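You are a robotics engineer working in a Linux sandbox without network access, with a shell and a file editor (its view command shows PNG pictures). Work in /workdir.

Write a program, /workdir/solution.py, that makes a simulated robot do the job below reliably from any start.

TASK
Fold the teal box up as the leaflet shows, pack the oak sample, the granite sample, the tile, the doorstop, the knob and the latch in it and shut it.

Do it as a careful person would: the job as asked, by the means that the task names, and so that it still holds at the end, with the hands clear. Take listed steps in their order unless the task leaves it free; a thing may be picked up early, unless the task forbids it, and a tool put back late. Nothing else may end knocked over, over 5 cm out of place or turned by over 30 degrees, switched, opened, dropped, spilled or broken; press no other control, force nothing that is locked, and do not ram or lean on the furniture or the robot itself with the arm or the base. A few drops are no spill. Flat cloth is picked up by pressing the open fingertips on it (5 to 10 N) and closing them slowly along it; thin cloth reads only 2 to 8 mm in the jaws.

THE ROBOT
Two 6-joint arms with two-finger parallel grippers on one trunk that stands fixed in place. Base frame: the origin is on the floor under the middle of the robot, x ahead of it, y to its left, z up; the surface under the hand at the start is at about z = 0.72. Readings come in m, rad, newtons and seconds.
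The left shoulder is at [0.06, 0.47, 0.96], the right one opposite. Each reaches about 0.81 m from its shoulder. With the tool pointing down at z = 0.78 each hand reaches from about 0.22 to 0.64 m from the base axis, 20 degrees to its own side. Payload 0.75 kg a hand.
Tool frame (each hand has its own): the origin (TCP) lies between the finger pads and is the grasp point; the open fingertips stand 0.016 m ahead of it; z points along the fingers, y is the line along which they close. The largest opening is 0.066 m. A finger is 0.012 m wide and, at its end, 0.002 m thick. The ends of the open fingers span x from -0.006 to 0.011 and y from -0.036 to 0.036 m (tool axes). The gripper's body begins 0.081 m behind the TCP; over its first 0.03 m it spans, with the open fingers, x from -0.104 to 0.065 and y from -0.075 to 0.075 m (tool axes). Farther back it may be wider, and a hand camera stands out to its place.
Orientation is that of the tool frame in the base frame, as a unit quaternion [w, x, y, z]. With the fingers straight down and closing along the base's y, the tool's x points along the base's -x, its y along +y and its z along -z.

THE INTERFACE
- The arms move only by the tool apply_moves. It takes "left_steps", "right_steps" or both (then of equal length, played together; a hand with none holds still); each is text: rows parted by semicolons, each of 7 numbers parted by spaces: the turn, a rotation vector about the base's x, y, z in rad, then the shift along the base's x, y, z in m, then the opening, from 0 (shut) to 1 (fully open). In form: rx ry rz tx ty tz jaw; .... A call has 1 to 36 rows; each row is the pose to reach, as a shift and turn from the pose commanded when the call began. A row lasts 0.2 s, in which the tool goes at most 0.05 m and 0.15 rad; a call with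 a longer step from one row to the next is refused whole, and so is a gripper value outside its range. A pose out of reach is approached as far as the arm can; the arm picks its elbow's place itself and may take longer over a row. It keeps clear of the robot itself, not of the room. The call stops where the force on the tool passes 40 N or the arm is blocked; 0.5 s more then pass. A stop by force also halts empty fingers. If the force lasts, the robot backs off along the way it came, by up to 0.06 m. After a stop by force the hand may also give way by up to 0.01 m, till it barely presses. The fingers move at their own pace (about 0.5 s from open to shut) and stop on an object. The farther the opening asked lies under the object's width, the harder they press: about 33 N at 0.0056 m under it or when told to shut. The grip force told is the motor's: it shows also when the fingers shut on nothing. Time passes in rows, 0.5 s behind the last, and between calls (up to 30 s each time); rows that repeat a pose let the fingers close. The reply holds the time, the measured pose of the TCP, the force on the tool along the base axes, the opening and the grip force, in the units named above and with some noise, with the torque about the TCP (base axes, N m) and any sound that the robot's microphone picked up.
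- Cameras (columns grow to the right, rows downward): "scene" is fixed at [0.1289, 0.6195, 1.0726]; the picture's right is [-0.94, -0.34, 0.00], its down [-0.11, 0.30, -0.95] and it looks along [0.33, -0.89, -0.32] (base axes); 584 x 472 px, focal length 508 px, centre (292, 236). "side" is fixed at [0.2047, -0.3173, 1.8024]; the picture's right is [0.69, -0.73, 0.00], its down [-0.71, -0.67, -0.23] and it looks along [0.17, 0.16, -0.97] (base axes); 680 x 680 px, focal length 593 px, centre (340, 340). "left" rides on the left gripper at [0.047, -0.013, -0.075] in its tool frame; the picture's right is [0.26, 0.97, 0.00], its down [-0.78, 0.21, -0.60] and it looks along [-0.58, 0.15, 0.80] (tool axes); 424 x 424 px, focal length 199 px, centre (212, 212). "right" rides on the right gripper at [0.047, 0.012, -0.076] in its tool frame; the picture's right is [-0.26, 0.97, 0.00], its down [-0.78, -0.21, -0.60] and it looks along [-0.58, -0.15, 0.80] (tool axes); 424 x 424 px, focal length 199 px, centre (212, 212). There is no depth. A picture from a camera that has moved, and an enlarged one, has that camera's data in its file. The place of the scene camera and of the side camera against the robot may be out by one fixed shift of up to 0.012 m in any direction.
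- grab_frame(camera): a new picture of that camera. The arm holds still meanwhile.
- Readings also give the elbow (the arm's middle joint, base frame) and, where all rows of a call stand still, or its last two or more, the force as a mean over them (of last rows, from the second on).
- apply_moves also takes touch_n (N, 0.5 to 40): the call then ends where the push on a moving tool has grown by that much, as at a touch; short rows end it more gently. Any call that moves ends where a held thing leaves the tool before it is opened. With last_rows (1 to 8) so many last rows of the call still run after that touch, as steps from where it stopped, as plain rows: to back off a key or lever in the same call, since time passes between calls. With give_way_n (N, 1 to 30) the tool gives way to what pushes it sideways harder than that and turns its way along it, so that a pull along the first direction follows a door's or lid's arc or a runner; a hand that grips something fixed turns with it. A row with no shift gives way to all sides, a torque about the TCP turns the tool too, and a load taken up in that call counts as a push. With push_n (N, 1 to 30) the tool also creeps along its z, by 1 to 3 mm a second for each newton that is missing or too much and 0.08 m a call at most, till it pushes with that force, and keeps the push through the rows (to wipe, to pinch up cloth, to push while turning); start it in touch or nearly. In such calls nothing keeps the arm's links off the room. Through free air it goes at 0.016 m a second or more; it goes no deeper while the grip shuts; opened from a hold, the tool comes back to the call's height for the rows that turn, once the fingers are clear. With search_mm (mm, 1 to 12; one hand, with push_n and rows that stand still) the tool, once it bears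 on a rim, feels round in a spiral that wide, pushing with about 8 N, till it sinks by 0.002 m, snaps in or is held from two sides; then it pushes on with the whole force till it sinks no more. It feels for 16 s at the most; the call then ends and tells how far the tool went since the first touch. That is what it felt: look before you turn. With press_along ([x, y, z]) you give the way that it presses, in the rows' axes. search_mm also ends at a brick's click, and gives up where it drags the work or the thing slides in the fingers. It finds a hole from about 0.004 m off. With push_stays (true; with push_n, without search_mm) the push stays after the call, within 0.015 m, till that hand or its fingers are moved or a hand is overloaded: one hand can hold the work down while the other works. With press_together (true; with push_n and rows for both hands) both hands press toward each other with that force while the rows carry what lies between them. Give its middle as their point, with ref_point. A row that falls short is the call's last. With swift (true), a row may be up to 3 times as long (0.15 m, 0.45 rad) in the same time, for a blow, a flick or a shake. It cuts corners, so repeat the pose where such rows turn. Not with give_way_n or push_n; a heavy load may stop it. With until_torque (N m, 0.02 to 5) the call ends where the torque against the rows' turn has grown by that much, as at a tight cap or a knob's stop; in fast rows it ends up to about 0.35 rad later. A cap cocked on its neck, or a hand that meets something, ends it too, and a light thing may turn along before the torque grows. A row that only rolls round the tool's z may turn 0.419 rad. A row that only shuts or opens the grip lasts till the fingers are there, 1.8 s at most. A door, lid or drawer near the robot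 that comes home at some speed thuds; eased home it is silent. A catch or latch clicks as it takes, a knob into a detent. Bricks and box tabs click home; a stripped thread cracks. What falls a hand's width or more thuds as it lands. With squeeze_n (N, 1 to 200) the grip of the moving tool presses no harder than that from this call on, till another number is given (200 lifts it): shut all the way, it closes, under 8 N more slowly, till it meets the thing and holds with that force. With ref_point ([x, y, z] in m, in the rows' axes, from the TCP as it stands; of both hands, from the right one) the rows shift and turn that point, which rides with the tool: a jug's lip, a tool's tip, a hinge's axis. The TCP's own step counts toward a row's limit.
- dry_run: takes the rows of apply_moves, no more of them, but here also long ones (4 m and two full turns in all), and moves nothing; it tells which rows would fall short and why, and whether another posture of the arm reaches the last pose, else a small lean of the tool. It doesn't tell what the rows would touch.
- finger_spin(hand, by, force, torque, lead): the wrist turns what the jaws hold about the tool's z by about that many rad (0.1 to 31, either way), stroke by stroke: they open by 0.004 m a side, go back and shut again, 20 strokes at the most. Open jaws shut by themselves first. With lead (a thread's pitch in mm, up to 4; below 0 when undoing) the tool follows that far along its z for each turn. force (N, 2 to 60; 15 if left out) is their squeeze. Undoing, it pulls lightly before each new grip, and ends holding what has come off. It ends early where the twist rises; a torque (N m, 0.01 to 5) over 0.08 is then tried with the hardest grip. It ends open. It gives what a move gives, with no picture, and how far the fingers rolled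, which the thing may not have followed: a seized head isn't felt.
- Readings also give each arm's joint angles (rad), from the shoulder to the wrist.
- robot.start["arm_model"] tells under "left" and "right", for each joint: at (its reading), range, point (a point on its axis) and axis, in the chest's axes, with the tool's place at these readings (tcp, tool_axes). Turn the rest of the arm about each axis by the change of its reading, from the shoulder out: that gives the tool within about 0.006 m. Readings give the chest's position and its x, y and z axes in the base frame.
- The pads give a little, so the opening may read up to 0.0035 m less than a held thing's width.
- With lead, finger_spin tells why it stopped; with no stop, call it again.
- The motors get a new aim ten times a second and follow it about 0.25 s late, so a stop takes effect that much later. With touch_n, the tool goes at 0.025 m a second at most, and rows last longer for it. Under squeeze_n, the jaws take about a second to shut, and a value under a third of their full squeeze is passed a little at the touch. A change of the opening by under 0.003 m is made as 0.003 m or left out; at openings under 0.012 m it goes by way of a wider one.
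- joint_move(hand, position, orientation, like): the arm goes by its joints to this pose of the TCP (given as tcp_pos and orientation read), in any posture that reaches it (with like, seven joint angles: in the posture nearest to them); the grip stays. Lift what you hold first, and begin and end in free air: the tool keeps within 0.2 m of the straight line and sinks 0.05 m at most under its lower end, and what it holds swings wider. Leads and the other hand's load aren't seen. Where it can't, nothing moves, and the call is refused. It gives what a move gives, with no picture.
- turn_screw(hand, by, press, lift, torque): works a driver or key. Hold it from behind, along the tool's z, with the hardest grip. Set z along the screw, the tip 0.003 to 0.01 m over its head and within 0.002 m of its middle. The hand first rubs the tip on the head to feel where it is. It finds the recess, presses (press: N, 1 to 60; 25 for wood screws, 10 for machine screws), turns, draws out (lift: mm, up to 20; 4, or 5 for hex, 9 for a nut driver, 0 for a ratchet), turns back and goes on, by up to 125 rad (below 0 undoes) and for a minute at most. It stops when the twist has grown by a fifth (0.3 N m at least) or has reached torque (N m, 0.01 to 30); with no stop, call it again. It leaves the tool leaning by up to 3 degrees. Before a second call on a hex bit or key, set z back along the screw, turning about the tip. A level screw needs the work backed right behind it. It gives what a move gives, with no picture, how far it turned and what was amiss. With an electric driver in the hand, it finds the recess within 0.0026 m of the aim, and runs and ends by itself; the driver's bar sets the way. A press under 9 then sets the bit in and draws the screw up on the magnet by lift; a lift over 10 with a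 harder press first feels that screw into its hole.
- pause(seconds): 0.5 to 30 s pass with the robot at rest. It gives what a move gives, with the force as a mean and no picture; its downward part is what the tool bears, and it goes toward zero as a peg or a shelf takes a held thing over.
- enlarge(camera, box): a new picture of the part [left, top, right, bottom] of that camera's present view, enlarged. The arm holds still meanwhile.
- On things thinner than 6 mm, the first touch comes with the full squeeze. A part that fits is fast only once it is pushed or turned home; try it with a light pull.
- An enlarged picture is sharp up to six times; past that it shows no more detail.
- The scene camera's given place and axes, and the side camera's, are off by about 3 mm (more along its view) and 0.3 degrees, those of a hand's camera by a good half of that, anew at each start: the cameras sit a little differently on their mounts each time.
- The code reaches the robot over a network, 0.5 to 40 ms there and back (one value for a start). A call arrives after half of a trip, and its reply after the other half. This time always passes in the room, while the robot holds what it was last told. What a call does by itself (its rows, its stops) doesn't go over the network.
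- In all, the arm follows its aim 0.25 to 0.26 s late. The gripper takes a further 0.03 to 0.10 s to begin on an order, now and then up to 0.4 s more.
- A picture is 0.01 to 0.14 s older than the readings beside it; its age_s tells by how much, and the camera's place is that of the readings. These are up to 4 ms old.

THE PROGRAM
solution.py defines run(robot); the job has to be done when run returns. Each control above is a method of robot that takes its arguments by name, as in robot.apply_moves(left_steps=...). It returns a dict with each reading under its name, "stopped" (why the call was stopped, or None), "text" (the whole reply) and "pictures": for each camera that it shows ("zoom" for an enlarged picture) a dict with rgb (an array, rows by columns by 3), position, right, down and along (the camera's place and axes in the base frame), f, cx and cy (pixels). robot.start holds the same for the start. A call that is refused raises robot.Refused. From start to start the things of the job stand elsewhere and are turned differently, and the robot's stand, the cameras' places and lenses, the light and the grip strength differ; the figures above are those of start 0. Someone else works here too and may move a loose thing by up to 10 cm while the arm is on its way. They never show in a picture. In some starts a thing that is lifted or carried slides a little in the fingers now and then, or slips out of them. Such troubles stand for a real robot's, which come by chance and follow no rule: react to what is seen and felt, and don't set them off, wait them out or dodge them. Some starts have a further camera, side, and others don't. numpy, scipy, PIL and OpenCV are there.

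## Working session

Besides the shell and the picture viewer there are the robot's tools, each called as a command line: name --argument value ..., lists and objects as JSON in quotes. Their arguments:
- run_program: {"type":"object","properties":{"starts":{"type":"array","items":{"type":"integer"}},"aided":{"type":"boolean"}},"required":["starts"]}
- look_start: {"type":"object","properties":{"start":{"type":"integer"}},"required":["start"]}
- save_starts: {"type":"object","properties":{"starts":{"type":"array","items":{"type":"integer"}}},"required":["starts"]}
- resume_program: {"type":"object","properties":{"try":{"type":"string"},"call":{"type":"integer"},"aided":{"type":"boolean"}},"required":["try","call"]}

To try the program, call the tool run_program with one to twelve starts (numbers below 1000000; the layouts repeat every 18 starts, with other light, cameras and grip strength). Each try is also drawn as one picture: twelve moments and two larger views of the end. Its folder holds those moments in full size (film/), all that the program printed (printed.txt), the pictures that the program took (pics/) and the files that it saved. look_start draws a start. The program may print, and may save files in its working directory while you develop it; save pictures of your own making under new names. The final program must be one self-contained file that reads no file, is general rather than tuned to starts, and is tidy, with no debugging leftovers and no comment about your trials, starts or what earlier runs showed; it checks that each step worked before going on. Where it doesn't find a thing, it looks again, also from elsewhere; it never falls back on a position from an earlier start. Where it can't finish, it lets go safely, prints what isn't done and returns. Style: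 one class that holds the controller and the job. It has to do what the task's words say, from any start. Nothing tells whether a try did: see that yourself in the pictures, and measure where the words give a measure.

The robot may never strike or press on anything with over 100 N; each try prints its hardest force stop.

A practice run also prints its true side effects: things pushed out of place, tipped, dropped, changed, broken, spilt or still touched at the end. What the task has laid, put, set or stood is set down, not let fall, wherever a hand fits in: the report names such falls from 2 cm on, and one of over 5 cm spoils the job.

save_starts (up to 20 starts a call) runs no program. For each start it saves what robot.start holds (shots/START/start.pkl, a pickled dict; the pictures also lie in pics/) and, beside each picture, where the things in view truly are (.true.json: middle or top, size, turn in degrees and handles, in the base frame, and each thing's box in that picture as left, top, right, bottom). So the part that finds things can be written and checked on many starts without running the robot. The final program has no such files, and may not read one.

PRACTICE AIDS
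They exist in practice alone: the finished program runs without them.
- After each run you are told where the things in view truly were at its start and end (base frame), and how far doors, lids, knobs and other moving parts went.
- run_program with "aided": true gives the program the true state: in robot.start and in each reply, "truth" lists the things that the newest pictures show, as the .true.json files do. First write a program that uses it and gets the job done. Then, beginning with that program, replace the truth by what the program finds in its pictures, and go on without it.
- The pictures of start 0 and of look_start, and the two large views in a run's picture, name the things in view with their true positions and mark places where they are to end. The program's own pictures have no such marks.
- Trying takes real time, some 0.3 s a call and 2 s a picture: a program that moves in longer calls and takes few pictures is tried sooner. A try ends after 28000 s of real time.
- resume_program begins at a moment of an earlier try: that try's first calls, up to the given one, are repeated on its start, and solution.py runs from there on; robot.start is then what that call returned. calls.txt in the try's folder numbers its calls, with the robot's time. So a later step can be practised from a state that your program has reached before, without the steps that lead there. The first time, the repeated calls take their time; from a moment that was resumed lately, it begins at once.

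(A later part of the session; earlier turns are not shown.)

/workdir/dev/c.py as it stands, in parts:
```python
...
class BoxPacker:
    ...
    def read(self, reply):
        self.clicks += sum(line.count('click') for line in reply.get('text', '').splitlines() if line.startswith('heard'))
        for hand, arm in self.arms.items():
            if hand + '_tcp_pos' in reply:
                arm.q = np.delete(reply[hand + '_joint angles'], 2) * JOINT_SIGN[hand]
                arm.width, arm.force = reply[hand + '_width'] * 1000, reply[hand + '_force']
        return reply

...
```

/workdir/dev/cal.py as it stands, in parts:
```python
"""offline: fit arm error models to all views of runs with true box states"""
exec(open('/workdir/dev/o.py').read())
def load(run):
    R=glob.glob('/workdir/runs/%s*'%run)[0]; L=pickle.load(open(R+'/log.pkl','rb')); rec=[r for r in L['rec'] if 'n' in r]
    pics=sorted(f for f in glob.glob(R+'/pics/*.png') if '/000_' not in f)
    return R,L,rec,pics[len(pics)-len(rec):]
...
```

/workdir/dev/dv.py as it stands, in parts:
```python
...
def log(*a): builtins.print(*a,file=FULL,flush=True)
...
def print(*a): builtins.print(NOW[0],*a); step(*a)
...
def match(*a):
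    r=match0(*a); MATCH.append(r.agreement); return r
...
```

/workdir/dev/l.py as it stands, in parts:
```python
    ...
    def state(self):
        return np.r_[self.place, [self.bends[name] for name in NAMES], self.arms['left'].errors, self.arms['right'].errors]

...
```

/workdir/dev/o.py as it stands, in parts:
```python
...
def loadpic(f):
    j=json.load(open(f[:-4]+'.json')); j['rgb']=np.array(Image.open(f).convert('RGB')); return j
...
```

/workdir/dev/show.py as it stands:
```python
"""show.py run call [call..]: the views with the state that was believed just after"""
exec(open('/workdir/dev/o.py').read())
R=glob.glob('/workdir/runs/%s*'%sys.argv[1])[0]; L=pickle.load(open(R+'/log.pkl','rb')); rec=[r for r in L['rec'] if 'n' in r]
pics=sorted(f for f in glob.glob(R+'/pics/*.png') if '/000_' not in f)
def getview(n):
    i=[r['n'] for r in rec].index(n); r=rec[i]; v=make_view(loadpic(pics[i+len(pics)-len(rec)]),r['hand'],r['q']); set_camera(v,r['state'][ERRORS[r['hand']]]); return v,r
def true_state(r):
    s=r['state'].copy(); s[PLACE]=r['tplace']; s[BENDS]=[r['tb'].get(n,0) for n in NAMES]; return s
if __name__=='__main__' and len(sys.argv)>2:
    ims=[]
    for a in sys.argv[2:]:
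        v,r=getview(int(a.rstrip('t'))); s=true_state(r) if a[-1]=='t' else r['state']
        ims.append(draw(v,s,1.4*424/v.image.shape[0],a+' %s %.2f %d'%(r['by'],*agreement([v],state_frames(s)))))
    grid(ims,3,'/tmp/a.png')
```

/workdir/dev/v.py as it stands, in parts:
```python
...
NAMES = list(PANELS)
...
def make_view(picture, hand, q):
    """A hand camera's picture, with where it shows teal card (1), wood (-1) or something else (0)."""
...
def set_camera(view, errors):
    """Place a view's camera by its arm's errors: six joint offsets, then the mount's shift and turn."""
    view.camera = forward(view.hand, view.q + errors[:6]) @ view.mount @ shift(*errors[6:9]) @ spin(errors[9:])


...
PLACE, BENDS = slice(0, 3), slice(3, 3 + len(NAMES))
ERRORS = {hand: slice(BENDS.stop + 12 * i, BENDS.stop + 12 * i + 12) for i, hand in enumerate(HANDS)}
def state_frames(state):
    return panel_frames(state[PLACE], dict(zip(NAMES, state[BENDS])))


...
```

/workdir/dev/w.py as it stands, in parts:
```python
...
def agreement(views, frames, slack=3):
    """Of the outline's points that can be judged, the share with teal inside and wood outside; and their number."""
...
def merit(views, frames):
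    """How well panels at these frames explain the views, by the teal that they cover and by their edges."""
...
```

```bash
cd /workdir/runs; ls -d 0[5-7]*; for s in 36 51 48 53; do echo "--- $s"; cut -c1-230 075_start$s/steps.txt; done
```

```text
050_start6
051_start6
052_start6
053_start6
054_start6
055_start6
056_start12
056_start3
056_start6
057_start3
058_start1
058_start3
059_start1
060_start5
061_start5
062_start5
063_start5
064_start0
064_start10
064_start15
064_start2
065_start10
066_start43
067_start43
068_start43
069_start43
070_start43
071_start43
072_start43
073_start43
074_start43
075_start36
075_start40
075_start48
075_start51
075_start53
--- 36
43 ready [379 -292 -12] err[0.4 3.0 -0.0] leaflet[637 -216]  things tile[-1 4 1] latc[3 1 1] gran[1 2 1] door[-1 -1] oak [-1 2 1] knob[0 1]
43 tip_ear fe+ w62.7 | fe+ 20
61 raise_side fe+ w42.4 >[390 -300 -16] | s+ 23
77 stand_side s+ w15.7 (95 err[0 2 -0] be- 18/1 a[0.92 0.92 0.92 0.92]) | fe+ -3 s+ 82
raise side did not work: there is no room for the right hand
95 raise_side be- (97 err[0 2 -0] be- 16/1 a[0.93 0.93 0.93 0.93]) | 
raise side did not work: there is no room for the right hand
97 raise_side be- (99 err[0 2 -0] be- 16/1 a[0.93 0.93]) | 
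raise side did not work: there is no room for the right hand
99 raise_side be- (101 err[0 2 -0] be- 16/1 a[0.92 0.92 0.92 0.92]) | 
raise side did not work: there is no room for the right hand
101 raise_side be- (103 err[0 2 -0] be- 15/1 a[0.91 0.91 0.91 0.91]) | 
raise side did not work: there is no room for the right hand
103 raise_side be- (105 err[0 2 -0] be- 16/1 a[0.92 0.92 0.92 0.92]) | 
raise side did not work: there is no room for the right hand
105 raise_side be- (107 err[0 2 -0] be- 15/1 a[0.92 0.92 0.92 0.92]) | 
raise side did not work: there is no room for the right hand
107 raise_side be- (109 err[0 2 -0] be- 15/1 a[0.92 0.92 0.92 0.93]) | 
raise side did not work: there is no room for the right hand
109 raise_side be- (111 err[0 2 -0] be- 16/1 a[0.92 0.92 0.92 0.93]) | 
Not done (raise side keeps failing): the box is neither folded up nor shut; not packed: oak sample, granite sample, tile, doorstop, knob, latch.
END calls 114 t 337 cpu 131 {} front 0 back 0 lid -0 tuck 0 w+ 0 w- 0
--- 51
45 ready [310 -240 -2] err[-0.5 2.0 -0.5] leaflet[555 -296]  things door[0 0] tile[0 0 1] latc[2 0 -1] oak [0 1 2] gran[2 -1 1] knob[-154 506]
45 tip_ear fe+ w61.6 | fe+ 20
65 raise_side fe+ w42.4 | s+ 28
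81 stand_side s+ w16.6 | s+ 82 fe+ 4
96 tip_ear fe- w2.1 >[480 -680 48] w65.0 (132 err[-1 4 0]  a[0.96 0.96]) | fe- 21
132 raise_side fe- w42.4 (148 err[0 3 -1]  a[0.97 0.97]) | s- 28
148 stand_side s- w16.9 (164 err[0 4 -1]  a[0.97 0.97]) | s- 82 fe- 2
164 turn_ears fe-,be- w2.1 >[350 -300 0] gran:l[2 -2 1] w41.6 door:l[1 1] w42.9 tile:l[0 0 0] w44.7 w2.1 >[360 -160 0] w2.1 w2.1 | fe- 91 be- 92
291 turn_ears fe+,be+ w2.1 >[330 -200 -8] w2.1 w2.1 (348 err[-1 1 -0] be+ 99/91 a[0.97 0.97]) | fe+ 89 be+ 91
348 start_front  w2.1 >[350 -380 0] (366 err[-1 2 -0] be+ 98/91 a[0.99 0.99]) w2.1 (382 err[-1 3 -0]  a[0.92 0.92 0.92 0.98]) | front 25
382 raise_front  w3.6 w2.9 | rim 23
400 raise_front  w3.1 w2.6 | 
419 raise_front  w3.9 w2.6 | 
439 raise_front  w4.4 w2.9 | 
457 raise_front  w4.2 w3.1 (475 err[0 3 0] rim 16/24 a[0.98 0.98]) | front 30
475 curl_rim  w2.3 | rim 55
490 roll_in  w2.1 >[330 -100 -8] (507 err[0 1 -0]  a[0.92 0.92 0.92 0.93]) w21.6 w24.7 w17.4 w20.5 w11.7 w9.1 w8.8 <click, click> | s+ 89 inner 99 front 90 rim 80 s- 89
554 start_back  w8.6 | back 15
570 pack  latc:r[2 4 0] w19.2 | lid -4
591 pack  gran:l[2 -2 0] w41.6 | 
pack did not work: the knob is not where it was
613 pack  w3.1 >[340 -20 0] things tile[2 0 3] door[2 1] oak [1 1 1] knob[1 0] gran[3 0 -0] latc[4 1 0] | 
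653 pack  door:l[-1 -1] w42.9 | 
671 pack  tile:l[1 0 -1] w41.3 | 
691 pack  knob:l[5 -5] w27.8 | 
712 pack  oak :l[0 1 2] w41.1 | 
734 pack  oak :l[0 1 1] w41.1 | 
751 pack  oak :l[3 2 1] w41.1 | 
776 bend_wing w+ w2.9 >[340 -240 8] w4.2 | back 22 w+ 89 tuck -7
809 bend_wing w- w2.9 | w- 89
824 bend_tuck  w2.1 | tuck 74
840 swing_lid  things knob[1 1] tile[1 0 -0] door[3 0] gran[1 1 1] latc[2 1 -0] oak [1 1 0] (867 err[1 1 0] w+ 101/89 tuck 56/88 a[0.99 0.98]) | back 88 lid 92 tuck 88
The box is folded, packed and shut.
END calls 869 t 1708 cpu 117 {'oak ': '50 49 12', 'gran': '-49 40 12', 'tile': '-52 -55 12', 'door': '55 -62 14', 'knob': '46 -13 14', 'latc': '2 -11 13'} front 90 back 88 lid 92 tuck 88 w+ 89 w- 89
--- 48
45 ready [452 -269 -8] err[12.7 7.5 0.6] leaflet[652 -225]  things tile[-2 11 10] door[7 3] gran[7 4 1] knob[3 6] latc[5 6 1] oak [7 8 3]
45 tip_ear fe- w60.3 (63 err[12 6 1]  a[0.99 0.99]) | fe- 21
63 raise_side fe- w42.4 >[450 -320 0] (81 err[12 7 1]  a[0.99 0.99]) | s- 28
81 stand_side s- w14.0 (96 err[12 7 1]  a[0.99 0.99]) | fe- 5 s- 82
96 tip_ear fe+ w60.1 (115 err[12 6 1]  a[0.99 0.99]) | fe+ 19
115 raise_side fe+ w42.4 >[400 -320 -8] (134 err[12 6 1]  a[0.98 0.98]) | s+ 28
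134 stand_side s+ w14.0 (150 err[13 6 1]  a[0.98 0.98]) | fe+ 2 s+ 82
150 turn_ears fe-,be- w2.0 >[420 -260 8] (165 err[12 7 1]  a[0.99 0.99]) w2.0 w2.0 (204 err[11 6 1]  a[0.99 0.99]) | fe- 90 be- 90
204 turn_ears fe+,be+ w2.0 >[400 -260 8] (220 err[12 6 1]  a[0.99 0.99]) w2.0 w2.0 (257 err[11 6 1]  a[0.99 0.99]) | fe+ 90 be+ 91
257 start_front  w2.0 (271 err[11 6 1]  a[0.99 0.99]) | fe- 84 front 24
271 raise_front  w2.0 >[370 -320 8] (285 err[11 6 1]  a[0.99 0.99]) w5.9 w3.2 (305 err[12 6 1]  a[0.98 0.98]) | front 36 rim 8
305 curl_rim  w2.3 (322 err[12 6 1]  a[0.99 0.99]) | front 29 rim 52 inner 6
322 roll_in  door:l[9 2] w42.6 w2.0 >[320 -120 0] (361 err[11 5 1] rim 43/52 inner 16/6 a[0.90 0.90 0.90 0.99]) w8.6 w8.6 w8.5 <click, click> (394 err[9 5 1]  a[1.00 0.98]) | fe- 90 s- 89 front 90 rim 80 inner 99 s+ 89
394 start_back  w8.5 (408 err[9 5 1]  a[0.95 0.95]) | back 18
408 pack  latc:l[2 2 2] w19.1 | lid -3
428 pack  w2.1 >[320 -60 0] (445 err[9 7 1]  a[0.97 0.97]) gran:l[6 7 1] w41.3 | 
467 pack  knob:l[2 5] w30.9 | 
488 pack  w2.7 >[350 -20 0] (507 err[9 7 1]  a[0.98 0.98]) door:l[3 2] w42.3 | 
529 pack  oak :r[9 9 2] w41.0 | 
pack did not work: a pose was out of reach
549 pack  tile:l[6 9 2] (566 err[9 5 1]  a[0.97 0.97]) things tile[-2 11 11] door[11 6] knob[9 6] oak [8 5 2] latc[11 5 1] gran[8 4 1] | 
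pack did not work: a pose was out of reach
578 pack  tile:l[5 9 2] (593 err[9 5 1]  a[0.98 0.98]) things tile[-2 11 10] door[12 6] knob[10 7] oak [8 5 2] latc[11 5 1] gran[8 4 1] | 
605 pack  tile:l[5 9 2] w43.7 (633 err[8 5 1]  a[0.98 0.98]) | 
633 bend_wing w+ w2.9 >[360 -60 8] (648 err[9 5 1]  a[0.99 0.99]) w2.9 (662 err[9 5 1]  a[0.98 0.98]) | tuck -8 w+ 89
662 bend_wing w- w2.5 (678 err[10 7 1]  a[0.98 0.98]) | w- 90
678 bend_tuck  w2.0 (694 err[8 7 1] tuck -35/74 a[0.99 0.98]) | tuck 74
bend tuck did not work: the right hand holds 0.0 mm
694 bend_tuck  w0.0 (707 err[10 7 1]  a[0.99 0.99]) | 
707 swing_lid  w2.9 >[370 -100 16] (724 err[9 6 1]  a[0.99 0.99]) w2.9 >[370 -100 16] (740 err[9 6 1]  a[0.99 0.99]) things knob[12 7] tile[10 4 2] door[11 7] oak [9 6 3] latc[10 7 1] gran[10 9 1] (767 err[9 7 2] tuck 52/88 w+ 118
The box is folded, packed and shut.
END calls 769 t 1494 cpu 104 {'oak ': '-46 46 12', 'gran': '51 51 12', 'tile': '-48 -59 12', 'door': '53 -57 14', 'knob': '55 -6 14', 'latc': '3 -1 13'} front 90 back 88 lid 92 tuck 88 w+ 89 w- 90
--- 53
46 ready [517 -283 -2] err[-2.1 1.2 -0.4] leaflet[662 -320]  things tile[-5 -2 2] latc[0 -1 -0] door[-2 0] gran[-1 -1 1] knob[-1 -0] oak [-2 0 2]
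46 tip_ear fe- w59.0 | fe- 20
65 raise_side fe- w42.5 >[460 -320 0] | s- 28
84 stand_side s- w4.0 | fe- 3 s- 82
101 tip_ear be+ w59.8 | be+ 22
118 raise_side be+ w42.5 >[430 -340 -24] | s+ 28
135 stand_side s+ w11.9 | s+ 83 be+ -0
151 turn_ears fe-,be- w1.8 >[420 -280 8] w1.8 >[420 -280 8] w1.8 w1.8 | fe- 90 be- 90
217 turn_ears fe+,be+ w1.8 w1.8 | fe+ 89 be+ 90
251 start_front  w1.8 | front 26
267 raise_front  w1.8 >[420 -340 8] (281 err[-3 0 0]  a[0.99 0.99]) w5.8 w3.2 | front 46
301 curl_rim  w2.2 | rim 56 front 39
roll in did not work: the left hand holds 0.0 mm
318 roll_in  door:l[0 -1] w42.8 oak :l[-2 -2 1] w0.0 (353 err[-2 0 1] rim 2/56 inner 56/1 a[0.98 0.98]) things tile[-5 -1 0] latc[-3 -3 0] gran[-4 -2 1] door[-4 -2] knob[-4 -2] oak [-3 -1 2] | 
roll in did not work: stopped in row 1 (left hand): the force on the tool passed its limit at 40 N (the readings are from after the stop); the commanded pose is now the measured one
360 roll_in  oak :l[-1 -2 1] w41.0 w1.8 >[410 -60 -8] (399 err[-3 2 0] rim 2/56 inner 55/1 a[0.93 0.93 0.93 0.82 0.97 0.97]) w8.3 w8.3 <click, click> | s- 89 rim 80 front 90 inner 99 s+ 89
434 start_back  w1.8 >[420 -100 8] w8.3 (466 err[-4 0 -0]  a[0.99 0.99]) | back 25
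466 pack  tile:l[-2 -1 -0] w41.4 | 
486 pack  w1.8 >[390 0 0] (503 err[2 3 0] fe- 80/90 be- 102/90 fe+ 77/90 lid 7/-2 a[0.89 0.89 0.89 0.89]) w1.8 >[390 0 0] (517 err[2 2 0] fe- 80/90 be- 102/90 fe+ 77/90 lid 6/-2 a[0.86 0.86 0.86 0.86]) oak :l[-1 0 0] w41.0 | 
534 pack  latc:l[-5 -3 -1] w19.1 | 
556 pack  w2.2 >[390 0 0] (572 err[2 -1 -0] fe- 75/90 be- 102/90 fe+ 74/90 a[0.82 0.82 0.82 0.85]) w2.2 >[390 0 0] (592 err[-1 0 -0] fe- 76/90 be- 0/90 fe+ 75/90 w- 10/1 a[0.84 0.84 0.84 0.82 0.88 0.88 0.88 0.98]) door:l[-8 -7] w4
614 pack  gran:l[-3 0 1] w41.4 | 
633 pack  knob:l[-1 -2] w29.2 (658 err[2 3 -0] fe- 79/90 be- 102/90 fe+ 77/90 lid 6/-3 a[0.87 0.87 0.87 0.87]) | 
658 bend_wing w+ w2.5 (673 err[1 1 -0] fe- 79/90 be- 102/90 fe+ 77/90 back 17/25 lid 6/-3 a[0.88 0.88 0.88 0.90]) | tuck -4 w+ 89
673 bend_wing w- w2.9 >[410 0 0] (687 err[1 2 0] fe- 79/90 be- 101/90 fe+ 77/90 back 17/25 lid 6/-3 a[0.91 0.91 0.91 0.91]) w2.2 (703 err[4 3 0] fe- 79/90 be- 102/90 fe+ 78/90 back 10/25 lid 15/-3 a[0.93 0.85 0.93 0.91]) | w- 90
703 bend_tuck  w1.8 (718 err[4 6 1] fe- 82/90 be- 103/90 fe+ 81/90 back 10/26 w- 103/90 lid 17/-1 tuck 60/74 a[0.92 0.93 0.92 0.94]) | tuck 74
swing lid did not work: the box is not where it was
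718 swing_lid  w2.9 >[430 -140 16] (734 err[-3 1 1] fe- 80/90 fe+ 82/90 w- 106/90 lid 14/-1 w+ 100/89 a[0.92 0.92 0.92 0.99]) things tile[-2 0 1] door[1 1] knob[1 0] oak [0 2 -0] gran[0 -4 -0] latc[1 0 1] (748 err[-2 0 1] fe- 80/9
748 swing_lid  w2.9 (761 err[-2 1 -0] fe- 80/90 fe+ 82/90 w- 112/90 lid 13/-1 w+ 103/89 a[0.99 0.99]) w2.5 (778 err[-2 1 0] fe- 80/90 fe+ 82/90 w- 112/90 lid 12/-1 w+ 103/89 a[0.99 0.99]) things tile[-2 0 1] door[1 0] oak [0 1 1] 
The box is folded, packed and shut.
END calls 807 t 1587 cpu 186 {'oak ': '48 47 12', 'gran': '-52 -56 12', 'tile': '-54 41 12', 'door': '48 -54 14', 'knob': '54 -11 14', 'latc': '-2 3 13'} front 90 back 88 lid 92 tuck 87 w+ 89 w- 89
```

```bash
cd /workdir/dev; cat v.py; cat o.py
```

```text
# ---------------------------------------------------------------- seeing the box
NAMES = list(PANELS)
MAP_CORNER, MAP_SCALE = vec(-150, -390), 2


def make_maps():
    """A picture of each panel in the flat blank."""
    maps = np.zeros((len(PANELS), 600 * MAP_SCALE, 300 * MAP_SCALE), np.uint8)
    for picture, panel in zip(maps, PANELS.values()):
        cv2.fillPoly(picture, [np.round((panel.outline - MAP_CORNER) * MAP_SCALE).astype(np.int32)], 1)
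    return maps > 0


MAPS = make_maps()


def on_panel(index, points):
    cells = np.clip((points - MAP_CORNER) * MAP_SCALE + 0.5, 0, vec(*MAPS.shape[:0:-1]) - 1).astype(int)
    return MAPS[index, cells[..., 1], cells[..., 0]]


def make_edges(step=5.0):
    """Points round every panel: their panel, the way out of it, and whether the card is cut there or creased."""
    rows = []
    for index, (name, panel) in enumerate(PANELS.items()):
        joined = [i for i, other in enumerate(NAMES) if other == panel.parent or PANELS[other].parent == name]
        for a, b in zip(panel.outline, np.roll(panel.outline, -1, 0)):
            length = np.linalg.norm(b - a)
            out, count = vec(b[1] - a[1], a[0] - b[0]) / length, round(length / step)
            for share in (np.arange(count) + 0.5) / max(count, 1):
                point = a + share * (b - a)
                rows.append((index, (*point, CARD / 2), (*out, 0), not on_panel(joined, point + 1.2 * out).any()))
    return SimpleNamespace(**dict(zip(('panel', 'point', 'out', 'cut'), map(np.array, zip(*rows)))))


def carries(name, other):
    return other is not None and (name == other or carries(name, PANELS[other].parent))


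EDGES = make_edges()
CARRIES = np.array([[carries(name, other) for name in NAMES] for other in NAMES])


def make_view(picture, hand, q):
    """A hand camera's picture, with where it shows teal card (1), wood (-1) or something else (0)."""
    image = cv2.GaussianBlur(picture['rgb'].astype(np.float32), (0, 0), 0.6)
    red, green, blue = cv2.split(image)
    teal = (green - red) / (green + red + 20)
    wood = ((red - blue) / (red + blue + 20) > 0.13) & (red > 55)
    camera = np.eye(4)
    camera[:3] = np.c_[picture['right'], picture['down'], picture['along'], np.multiply(picture['position'], 1000)]
    return SimpleNamespace(hand=hand, q=q, image=image, teal=teal, tint=green - red,
                           shows=((teal > 0.11) & (green > 35)).astype(np.float32) - wood,
                           mount=inverse(forward(hand, q)) @ camera, camera=camera,
                           f=picture['f'], centre=vec(picture['cx'], picture['cy']) - 0.5)


def set_camera(view, errors):
    """Place a view's camera by its arm's errors: six joint offsets, then the mount's shift and turn."""
    view.camera = forward(view.hand, view.q + errors[:6]) @ view.mount @ shift(*errors[6:9]) @ spin(errors[9:])


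def project(view, points):
    local = apply(inverse(view.camera), points)
    return view.centre + view.f * local[..., :2] / np.maximum(local[..., 2:], 1)


def sight(view, pixels):
    """Directions in which pixels look."""
    return np.insert((pixels - view.centre) / view.f, 2, 1, axis=-1) @ view.camera[:3, :3].T


def on_level(view, pixels, height=0.0):
    """Where pixels look at a level this high over the table."""
    rays = sight(view, pixels)
    return view.camera[:3, 3] + rays * (TABLE + height - view.camera[2, 3]) / np.minimum(rays[..., 2:], -1e-3)


def pick(image, pixels):
    """Values of an image at rows of pixels; zero outside it."""
    pixels = np.clip(pixels, -9, 9999).astype(np.float32)
    return cv2.remap(image, pixels[..., 0], pixels[..., 1], cv2.INTER_LINEAR)


def panel_frames(place, bends):
    return on_table(place) @ np.array(list(folded(bends).values()))


def pierce(frames, eye, rays):
    """For each panel, how many ray lengths from the eye it is met."""
    start, rays = apply(inverse(frames), eye)[:, None], rays @ frames[:, :3, :3]
    reach = (CARD / 2 - start[..., 2]) / (rays[..., 2] + 1e-9)
    met = on_panel(np.arange(len(frames))[:, None], start[..., :2] + reach[..., None] * rays[..., :2])
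    return np.where(met & (reach > 0), reach, np.inf)


def teal_edges(view, frames, inside=True):
    """Where teal should end in a view: at the box's outline and, with `inside`, at the cut edges before it."""
    eye, turns = view.camera[:3, 3], frames[EDGES.panel, :3, :3]
    points = np.einsum('nij,nj->ni', turns, EDGES.point) + frames[EDGES.panel, :3, 3]
    out, up = np.einsum('nij,nj->ni', turns, EDGES.out), turns[..., 2]
    toward = (eye - points) / np.linalg.norm(eye - points, axis=1, keepdims=True)
    facing_us = (up * toward).sum(1)
    points = points + CARD / 2 * np.sign(facing_us)[:, None] * up
    pixels = project(view, points)
    along = project(view, points + np.cross(up, out)) - pixels
    scale = np.linalg.norm(along, axis=1) + 1e-9
    normals = along[:, ::-1] * (1, -1) / scale[:, None]
    normals *= np.sign(((project(view, points + out) - pixels) * normals).sum(1))[:, None]
    hiding = pierce(frames, eye, points - eye)
    hiding[EDGES.panel, np.arange(len(points))] = np.inf
    seen = (hiding.min(0) > 0.98) & (np.abs(facing_us) > 0.08) \
        & np.all((pixels > 3) & (pixels < vec(*view.teal.shape[::-1]) - 4), axis=1)
    outline = np.isinf(pierce(frames, eye, sight(view, pixels + (2 + 2 * scale[:, None]) * normals)).min(0))
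    lined = EDGES.cut & (CARD * scale * (out * toward).sum(1) > 0.6)
    keep = seen & (outline | inside & lined)
    return SimpleNamespace(panel=EDGES.panel[keep], points=points[keep], pixels=pixels[keep], normals=normals[keep],
                           outline=outline[keep], scale=scale[keep])


def edge_offsets(view, edges, reach):
    """How many pixels outward from each expected edge the teal does end, and where that could be told."""
    steps = np.arange(-reach - 2.5, reach + 2.6, 0.5)
    lines = edges.pixels[:, None] + steps[:, None] * edges.normals[:, None]
    tint, teal, shows = (pick(image, lines) for image in (view.tint, view.teal, view.shows))
    fall = (teal[:, 2:-8] - teal[:, 7:-3]) * (shows[:, 2:-8] > 0.5)
    fall *= np.where(edges.outline[:, None], shows[:, 10:] < -0.5, np.abs(shows[:, 10:]) + (reach < 9) > 0.5)
    best = (np.minimum(fall, 0.3) * (1 + 0.2 * fall) * np.exp(-0.5 * (steps[5:-5] / reach) ** 2)).argmax(1)
    rows = np.arange(len(best))
    weights = np.maximum(-np.diff(tint[rows[:, None], best[:, None] + np.arange(11)]), 0) ** 2 + 1e-9
    return steps[best] + (weights * np.arange(0.25, 5, 0.5)).sum(1) / weights.sum(1), fall[rows, best] > 0.08


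def screws(axes, points):
    return np.c_[axes, np.cross(points, axes)]


def joint_screws(hand, q):
    return screws(joint_rates(hand, q)[:, 3:], chain(hand, q)[:6, :3, 3])


def slopes(view, points, normals):
    """How fast the pictures of points move along these normals under a screw motion."""
    x, y, z = apply(inverse(view.camera), points).T
    rates = np.c_[normals, -(normals[:, 0] * x + normals[:, 1] * y) / z] * (view.f / z)[:, None] @ view.camera[:3, :3].T
    return np.c_[np.cross(points, rates), rates]


# What is fitted: the box's place, its bends, and the errors of both arms.
PLACE, BENDS = slice(0, 3), slice(3, 3 + len(NAMES))
ERRORS = {hand: slice(BENDS.stop + 12 * i, BENDS.stop + 12 * i + 12) for i, hand in enumerate(HANDS)}


def state_frames(state):
    return panel_frames(state[PLACE], dict(zip(NAMES, state[BENDS])))


def fit(views, start, prior, spread, reaches):
    """Fit the state to the teal edges in the views; also gives how many edge points agree with it."""
    state = start.copy()
    for reach in reaches:
        frames = state_frames(state)
        hinges = frames @ np.array([panel.hinge for panel in PANELS.values()])
        moves = np.r_[np.eye(6)[3:5], np.radians(screws(np.r_[[(0, 0, 1)], -hinges[:, :3, 1]],
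                                                        np.r_[frames[:1, :3, 3], hinges[:, :3, 3]]))]
        rows, offsets = [np.zeros((0, len(state)))], [np.zeros(0)]
        for view in views:
            errors = ERRORS[view.hand]
            set_camera(view, state[errors])
            edges = teal_edges(view, frames, inside=reach < 9)
            if len(edges.points) == 0:
                continue
            offset, told = edge_offsets(view, edges, reach)
            rates, axes = slopes(view, edges.points, edges.normals), view.camera[:3, :3].T
            row = np.zeros((len(offset), len(state)))
            row[:, :BENDS.stop] = rates @ moves.T
            row[:, BENDS] *= CARRIES[edges.panel]
            row[:, errors] = -rates @ np.r_[joint_screws(view.hand, view.q + state[errors][:6]),
                                            np.c_[np.zeros((3, 3)), axes], screws(axes, view.camera[:3, 3])].T
            rows.append(row[told])
            offsets.append(offset[told])
        rows, offsets = np.concatenate(rows) * spread, np.concatenate(offsets)
        drift, step = (state - prior) / spread, np.zeros(len(state))
        for _ in range(5):
            weights = 1 / (1 + ((offsets - rows @ step) / (0.3 * reach)) ** 2) / (1 + 0.3 * reach) ** 2
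            step = np.linalg.solve(rows.T * weights @ rows + np.eye(len(state)), rows.T @ (weights * offsets) - drift)
        state += step * spread
    for view in views:
        set_camera(view, state[ERRORS[view.hand]])
    return state, offsets - rows @ step
import json,glob,sys,os,time,pickle
from PIL import Image
for f_ in('g.py','v.py','w.py','i.py'):
    if os.path.exists('/workdir/dev/'+f_): exec(compile(open('/workdir/dev/'+f_).read(),f_,'exec'))
np.set_printoptions(precision=1,suppress=True,linewidth=200)
def loadpic(f):
    j=json.load(open(f[:-4]+'.json')); j['rgb']=np.array(Image.open(f).convert('RGB')); return j
def grid(ims,cols,out):
    H=max(i.shape[0] for i in ims); W=max(i.shape[1] for i in ims)
    ims=[np.pad(i,((0,H-i.shape[0]),(0,W-i.shape[1]),(0,0))) for i in ims]; ims+=[ims[0]*0]*(-len(ims)%cols)
    Image.fromarray(np.vstack([np.hstack(ims[i:i+cols]) for i in range(0,len(ims),cols)])).save(out)
def draw(view,state,k=1.5,text=''):
    im=cv2.resize(np.clip(view.image,0,255).astype('u1'),None,fx=k,fy=k,interpolation=cv2.INTER_CUBIC)
    set_camera(view,state[ERRORS[view.hand]]); e=teal_edges(view,state_frames(state))
    if len(e.points):
        o,t=edge_offsets(view,e,2)
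        for u,oo,tt,ol in zip(e.pixels,o,t,e.outline): cv2.circle(im,tuple(np.round((u+.5)*k-.5).astype(int)),1,((255,255,0) if ol else (255,255,255)) if tt and abs(oo)<1 else (255,0,0),-1)
    cv2.putText(im,text,(3,14),0,.5,(255,255,0),1)
    return im
```

```bash
cd /workdir/dev; python3 - <<'E'
import pickle
for r in ('075_start36','075_start53'):
    L=pickle.load(open('/workdir/runs/%s/log.pkl'%r,'rb'))
    print([ (x['n'],x['hand'][0]) for x in L['rec'] if 'n' in x and x['by'] in('survey','close_up','<listcomp>')][:80])
E
python3 show.py 075_start36 94t 95t; cp /tmp/a.png /tmp/b.png;  python3 show.py 075_start53 502t 503t 571t 572t 702t 703t
```

```text
[(60, 'r'), (61, 'l'), (76, 'r'), (77, 'l'), (94, 'r'), (95, 'l'), (96, 'r'), (97, 'l'), (98, 'r'), (99, 'l'), (100, 'r'), (101, 'l'), (102, 'r'), (103, 'l'), (104, 'r'), (105, 'l'), (106, 'r'), (107, 'l'), (108, 'r'), (109, 'l'), (110, 'r'), (111, 'l')]
[(64, 'r'), (65, 'l'), (83, 'r'), (84, 'l'), (100, 'r'), (101, 'l'), (117, 'r'), (118, 'l'), (134, 'r'), (135, 'l'), (150, 'r'), (151, 'l'), (164, 'r'), (165, 'l'), (179, 'r'), (180, 'l'), (216, 'r'), (217, 'l'), (250, 'r'), (251, 'l'), (266, 'r'), (267, 'l'), (280, 'r'), (281, 'l'), (300, 'r'), (301, 'l'), (317, 'r'), (318, 'l'), (352, 'r'), (353, 'l'), (394, 'r'), (395, 'l'), (398, 'r'), (399, 'l'), (433, 'r'), (434, 'l'), (449, 'r'), (450, 'l'), (465, 'r'), (466, 'l'), (502, 'r'), (503, 'l'), (516, 'r'), (517, 'l'), (571, 'r'), (572, 'l'), (587, 'r'), (588, 'l'), (591, 'r'), (592, 'l'), (657, 'r'), (658, 'l'), (672, 'r'), (673, 'l'), (686, 'r'), (687, 'l'), (702, 'r'), (703, 'l'), (717, 'r'), (718, 'l'), (733, 'r'), (734, 'l'), (747, 'r'), (748, 'l'), (760, 'r'), (761, 'l'), (777, 'r'), (778, 'l'), (788, 'l'), (791, 'l'), (804, 'r'), (805, 'l')]
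```

View /tmp/b.png

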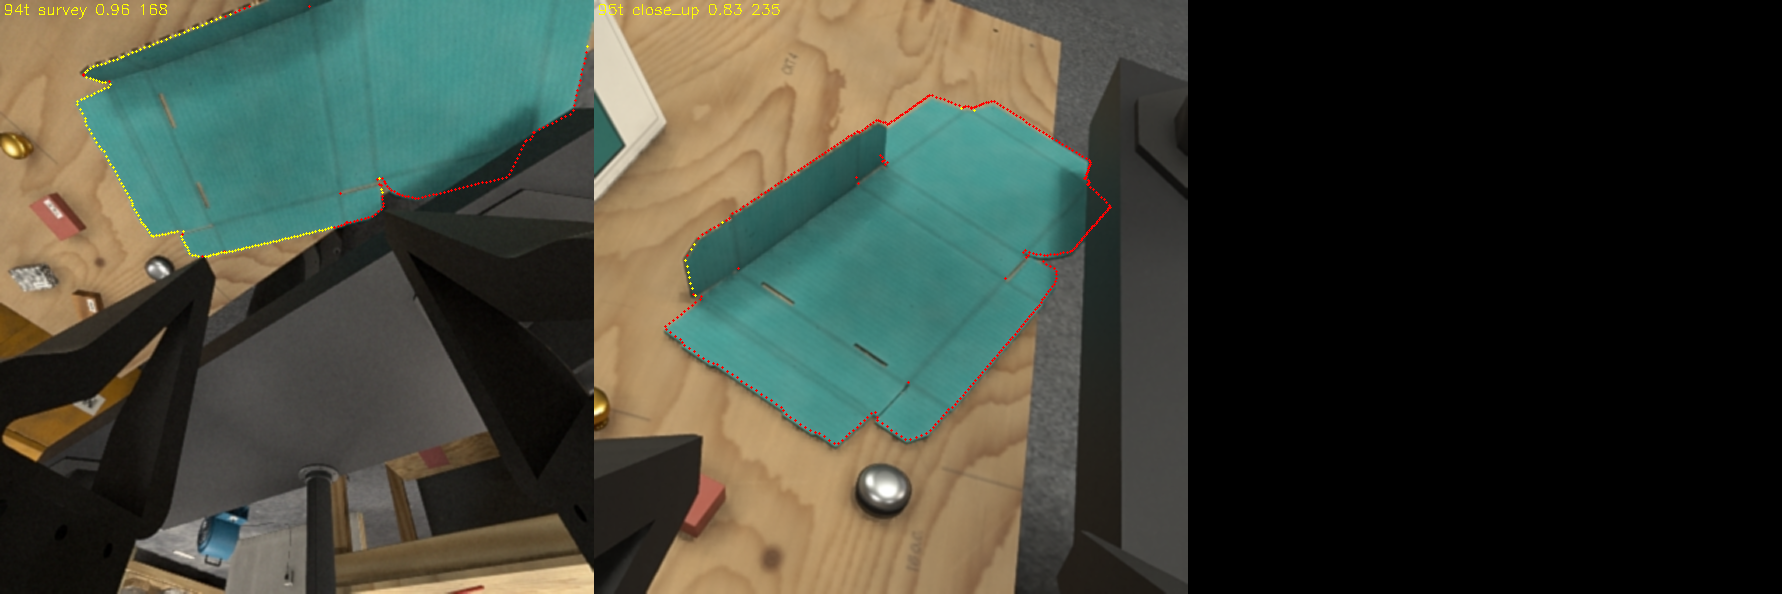

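View /tmp/a.png

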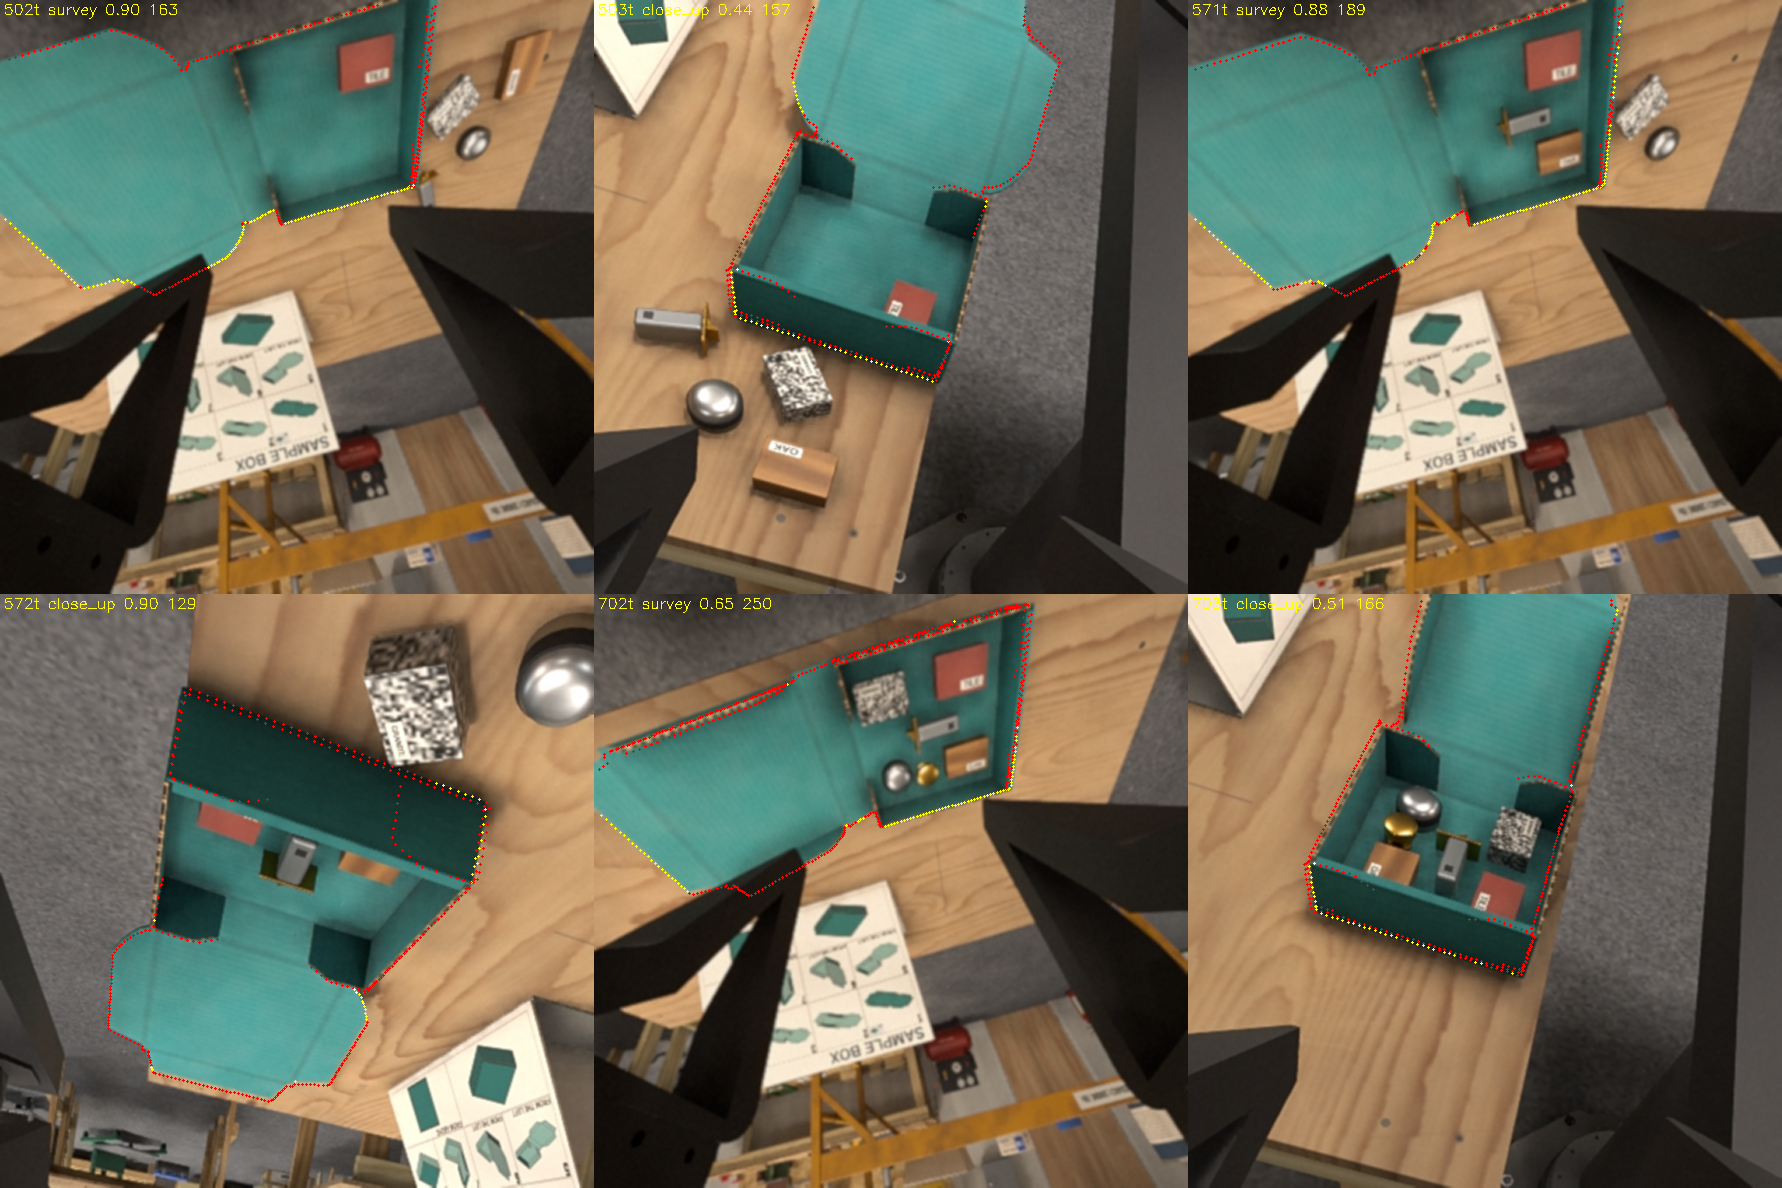

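```bash
cd /workdir/dev; grep -n "LOCKED\b.*=\|^SHUT\|^RAISED\|^TIPPED\|MOST_TRIES *=" g.py; python3 - <<'E'
import pickle,glob
for r in sorted(glob.glob('/workdir/runs/0[4-7]*')):
    try: L=pickle.load(open(r+'/log.pkl','rb'))
    except Exception as e: continue
    rec=L['rec']; 
    if rec and isinstance(rec[0],dict): print(r[14:],sum('survey' in x for x in rec),sum('n' in x for x in rec),len([f for f in glob.glob(r+'/pics/*.png') if '/000_' not in f]),end=' | ')
E
```

```text
16:MOST_TRIES = 8
217:TIPPED = 15.0  # an ear that stands this far off the table can be held by its edges
218:RAISED = 14.0  # a wall that stands this far off the table can be held by its faces
220:LOCKED = {'front': 89.5, 'rim': 81, 'inner': 98, 'side+': 89, 'side-': 89}
221:SHUT = {'back': 90, 'lid': 92, 'tuck': 87, 'wing+': 88, 'wing-': 88}Traceback (most recent call last):
  File "<stdin>", line 5, in <module>
KeyError: 'rec'
```

```bash
cd /workdir/dev; python3 - <<'E'
import pickle,glob
for r in sorted(glob.glob('/workdir/runs/0[4-7]*')):
    try: L=pickle.load(open(r+'/log.pkl','rb')); rec=L['rec']
    except Exception as e: continue
    if rec and isinstance(rec[0],dict) and sum('survey' in x for x in rec)>5: print(r[14:],sum('survey' in x for x in rec),sum('n' in x for x in rec),len([f for f in glob.glob(r+'/pics/*.png') if '/000_' not in f]),end=' | ')
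E
```

```text
045_start6 8 48 48 | 047_start6 6 16 17 | 049_start6 15 47 48 | 050_start6 8 21 22 | 051_start6 6 18 19 | 052_start6 7 23 24 | 053_start6 16 69 70 | 056_start12 18 75 75 | 056_start3 23 91 91 | 056_start6 24 121 121 | 057_start3 13 50 51 | 058_start1 20 117 117 | 058_start3 40 161 161 | 060_start5 26 110 110 | 061_start5 8 24 25 | 063_start5 8 24 25 | 064_start0 22 87 87 | 064_start10 23 112 112 | 064_start15 14 52 52 | 064_start2 28 121 121 | 065_start10 12 45 45 | 067_start43 29 121 121 | 073_start43 9 36 38 | 075_start36 11 42 42 | 075_start40 29 128 128 | 075_start48 30 137 137 | 075_start51 31 139 139 | 075_start53 33 147 147 | 
```

```bash
cd /workdir/dev; cat > sv.py <<'E'
"""recorded surveys, for offline checks"""
exec(open('/workdir/dev/o.py').read())
RUNS='056_start12 056_start3 057_start3 058_start1 058_start3 060_start5 064_start0 064_start10 064_start15 064_start2 065_start10 067_start43 073_start43 075_start36 075_start40 075_start48 075_start51 075_start53'.split()
def short(n): return n.replace('front e','fe').replace('back e','be').replace('ar','').replace('side','s').replace('wing','w')
def surveys(runs):
    for run in runs:
        R='/workdir/runs/'+run; L=pickle.load(open(R+'/log.pkl','rb')); rec=L['rec']; vs=[r for r in rec if 'n' in r]
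        pics=sorted(f for f in glob.glob(R+'/pics/*.png') if '/000_' not in f); pics=dict(zip([r['n'] for r in vs],pics[len(pics)-len(vs):]))
        for i,r in enumerate(rec):
            if 'survey' in r and i+2<len(rec) and 'n' in rec[i+1] and 'n' in rec[i+2]:
                two=rec[i+1:i+3]; t=two[1]
                truth=r['state'].copy(); truth[PLACE]=t['tplace']; truth[BENDS]=[t['tb'].get(n,0) for n in NAMES]
                earlier=r['state'].copy(); loose=r['survey'] or {}
                for k,n in enumerate(NAMES):
                    if n not in loose and abs(earlier[3+k]-truth[3+k])>6: earlier[3+k]=truth[3+k]
                def views(two=two):
                    out=[make_view(loadpic(pics[x['n']]),x['hand'],x['q']) for x in two]
                    for v,x in zip(out,two): set_camera(v,x['state'][ERRORS[x['hand']]])
                    return out
                yield SimpleNamespace(run=run,n=t['n'],views=views,earlier=earlier,loose=loose,truth=truth)
E
cat > t10.py <<'E'
exec(open('/workdir/dev/sv.py').read())
out=[]
for s in surveys(RUNS[int(sys.argv[1])::2]):
    views=s.views(); guess=s.earlier.copy(); guess[BENDS]=[s.loose.get(n,b) for n,b in zip(NAMES,s.earlier[BENDS])]
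    rs=[match(views,st,s.loose,(42,42,12)) for st in (guess,s.earlier)]
    f=max(rs,key=lambda r:r.merit)
    for v in views: set_camera(v,f.state[ERRORS[v.hand]])
    base=merit(views,state_frames(f.state)); gains={}
    for k,n in enumerate(NAMES[1:],1):
        angles=np.arange(0,105,6.); sc=[]
        for a in angles:
            t=f.state.copy(); t[3+k]=a; sc.append(merit(views,state_frames(t))-base)
        gains[n]=np.array(sc)
    out.append(dict(run=s.run,n=s.n,loose=s.loose,truth=s.truth,earlier=s.earlier,res=[(r.state,r.merit,r.agreement) for r in rs],gains=gains,per=[agreement([v],state_frames(f.state)) for v in views]))
pickle.dump(out,open('/tmp/t10_%s.pkl'%sys.argv[1],'wb'))
E
export OMP_NUM_THREADS=1 OPENBLAS_NUM_THREADS=1; time (python3 t10.py 0 & python3 t10.py 1; wait)
```

```text
Still running in the background as job /tmp/bash_jobs.1000/fed7bb64ed4f (pid 14068).
```

```bash
cd /workdir/dev; ./fl 075_start51 "348 start" "419 raise" 170 | tail -48; ./fl 075_start48 "271 raise" "305 curl" 170 | tail -18
```

```text
356 r jaws 0 w2.1 e[-3 -2 -2] F[-1 -3 2] box[-2 -1 0 0] 
357 r move w2.1 e[-3 -2 -2] F[-1 -2 2] box[-2 -1 0 0] 
358 r move w2.1 e[1 -4 0] F[6 2 -3] box[52 -172 9 1] s+ 81
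359 r move w2.1 e[-2 -6 -3] F[0 0 4] box[-1 -4 0 0] 
360 r jaws 22 w22.1 e[-2 -6 -3] F[1 0 3] box[-1 -4 0 0] 
361 r move w22.1 e[2 -4 0] F[0 0 -4] box[-1 -4 0 0] 
366 survey at[348 -382 -0] by[-2 -2 -0] err[-1.1 2.4 -0.2] agree[0.99 0.99] be+ 98/91 be- 96/92
369 glance by[0.8 -1.4 0.0] err[-0.2 1.0 -0.2] be+ 98/91 be- 95/92
372 r move w21.6 e[-1 1 -1] F[3 2 -3] box[0 -1 0 0] 
373 r jaws 0 w2.1 e[-1 2 0] F[1 1 1] box[-1 1 0 0] 
374 r move w2.6 e[0 1 -1] F[2 -2 12] box[-1 33 -1 47] front 47 fe- 88
375 r wait w2.3 e[0 2 -2] F[1 -2 12] box[-2 34 -1 48] 
376 r move w2.1 e[0 1 0] F[2 2 0] box[-6 -5 -3 0] front 25 s- 85
377 r jaws 16 w16.1 e[-1 0 -0] F[3 3 -3] box[-6 -5 -3 0] s- 83
378 r move w16.1 e[-2 1 -1] F[0 -2 -4] box[-6 -5 -3 0] 
382 survey at[342 -385 -3] by[-6 -2 -3] err[-0.7 3.1 -0.1] agree[0.92 0.92 0.92 0.98] inner -5/0 fe+ 92/89 front 29/25 be+ 94/91 fe- 92/89 be- 95/92
348 start_front  w2.1 >[350 -380 0] (366 err[-1 2 -0] be+ 98/91 a[0.99 0.99]) w2.1 (382 err[-1 3 -0]  a[0.92 0.92 0.92 0.98]) | front 25
== 382 raise_front 
385 glance by[-0.2 -0.9 -0.2] err[-0.9 2.3 -0.3] inner -5/0 fe+ 92/89 front 28/25 be+ 94/91 be- 95/92
386 r move w27.8 e[1 1 -0] F[1 1 2] box[1 -10 0 0] front 23
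387 r jaws 0 w3.6 e[2 0 -1] F[0 3 4] box[1 -7 0 0] inner 9 front 16 rim 14
388 r move w2.3 e[1 1 -0] F[4 6 -4] box[1 -11 0 0] inner 3 front 34 rim 7
389 r jaws 10 w10.4 e[1 1 0] F[2 4 -4] box[1 -12 0 1] front 31 rim 2
390 r move w10.4 e[0 0 -1] F[2 1 2] box[1 -21 0 0] front 29
391 r jaws 0 w2.9 e[1 -1 -1] F[0 1 4] box[1 -20 0 0] front 27 rim 13
392 r move w2.6 e[2 3 3] F[4 4 2] box[3 -32 0 0] front 46 rim 42
393 r wait w2.6 e[2 2 4] F[2 2 0] box[2 -33 0 0] 
394 r move w2.3 e[0 1 -0] F[-3 -5 3] box[-1 -22 0 0] front 27 rim 23
395 r jaws 30 w30.4 e[1 1 -1] F[-3 -4 1] box[0 -22 0 0] front 25
396 r move w30.4 e[-3 1 -2] F[-3 -5 1] box[0 -22 0 0] 
400 survey at[340 -406 -3] by[-2 -20 0] err[-1.0 2.5 -0.1] agree[0.99 0.99] inner -5/1 fe+ 92/89 front 31/25 rim 20/23 be+ 95/91 be- 95/92
382 raise_front  w3.6 w2.9 | rim 23
== 400 raise_front 
403 glance by[-0.5 0.3 -0.1] err[-1.4 2.8 -0.3] inner -5/1 fe+ 92/89 front 30/25 rim 20/23 be+ 95/91 be- 95/92
405 r move w26.0 e[0 0 0] F[0 0 -4] box[2 -3 0 0] 
406 r jaws 0 w3.1 e[1 2 3] F[1 2 0] box[1 -1 0 0] inner 1
407 r move w2.6 e[0 1 0] F[4 4 -4] box[1 -11 0 2] front 27
408 r jaws 10 w9.6 e[1 0 0] F[0 0 -3] box[1 -11 0 1] 
409 r move w9.4 e[0 2 -1] F[1 1 2] box[1 -16 0 0] 
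410 r jaws 0 w2.6 e[1 1 -1] F[0 0 2] box[1 -18 0 0] 
411 r move w3.4 e[2 3 3] F[3 4 2] box[2 -30 0 0] front 48 rim 43
412 r wait w3.4 e[2 3 3] F[1 2 0] box[2 -30 0 0] 
413 r move w2.6 e[-1 2 -1] F[-3 -5 2] box[0 -20 0 0] front 28 rim 24
414 r jaws 30 w29.6 e[0 2 -0] F[-3 -4 2] box[0 -20 0 0] front 26
415 r move w29.6 e[-2 3 -0] F[1 -1 -2] box[0 -20 0 0] 
419 survey at[338 -422 -3] by[-2 -17 0] err[-0.1 2.7 -0.1] agree[0.98 0.98] inner -5/1 fe+ 92/89 front 31/26 rim 19/23 be+ 95/91 be- 95/92
400 raise_front  w3.1 w2.6 | 
== 419 raise_front 
280 r jaws 22 w21.8 e[0 0 -1] F[-1 0 1] box[-13 -3 -1 0] 
281 r move w21.8 e[1 0 -1] F[0 0 -3] box[-13 -3 -1 0] 
285 survey at[369 -319 8] by[-1 1 0] err[11.4 5.9 1.0] agree[0.99 0.99] be+ 94/91
288 glance by[1.3 0.7 0.1] err[12.7 6.5 1.1] be+ 94/91
291 r move w30.4 e[1 0 1] F[-5 -7 12] box[-14 -5 -1 0] 
292 r jaws 0 w5.9 e[0 1 -1] F[-3 -3 9] box[-14 -3 -1 0] front 14 rim 18 inner 7
293 r move w2.3 e[0 2 -1] F[5 6 -3] box[-15 -8 -1 0] front 38 rim 8 inner 1
294 r jaws 10 w10.4 e[0 2 -2] F[4 6 -4] box[-15 -9 -1 1] front 30 rim 5
295 r move w10.4 e[1 2 -1] F[1 0 1] box[-14 -17 -1 0] 
296 r jaws 0 w3.2 e[0 2 -1] F[1 3 4] box[-14 -17 -1 0] front 31 rim 11
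297 r move w4.2 e[1 6 8] F[0 2 9] box[-14 -17 -1 0] front 66 rim 19
298 r wait w4.2 e[2 6 8] F[-1 2 6] box[-14 -17 -1 0] 
299 r move w2.9 e[1 2 1] F[-2 -2 6] box[-14 -17 -1 0] front 36 rim 14
300 r jaws 30 w29.8 e[0 2 -1] F[-2 -1 2] box[-14 -17 -1 0] rim 8
301 r move w29.8 e[-1 0 -4] F[-3 -5 2] box[-14 -17 -1 0] 
305 survey at[371 -331 8] by[1 -13 -1] err[12.5 5.9 0.6] agree[0.98 0.98] be- 93/90 be+ 94/91
271 raise_front  w2.0 >[370 -320 8] (285 err[11 6 1]  a[0.99 0.99]) w5.9 w3.2 (305 err[12 6 1]  a[0.98 0.98]) | front 36 rim 8
== 305 curl_rim 
```

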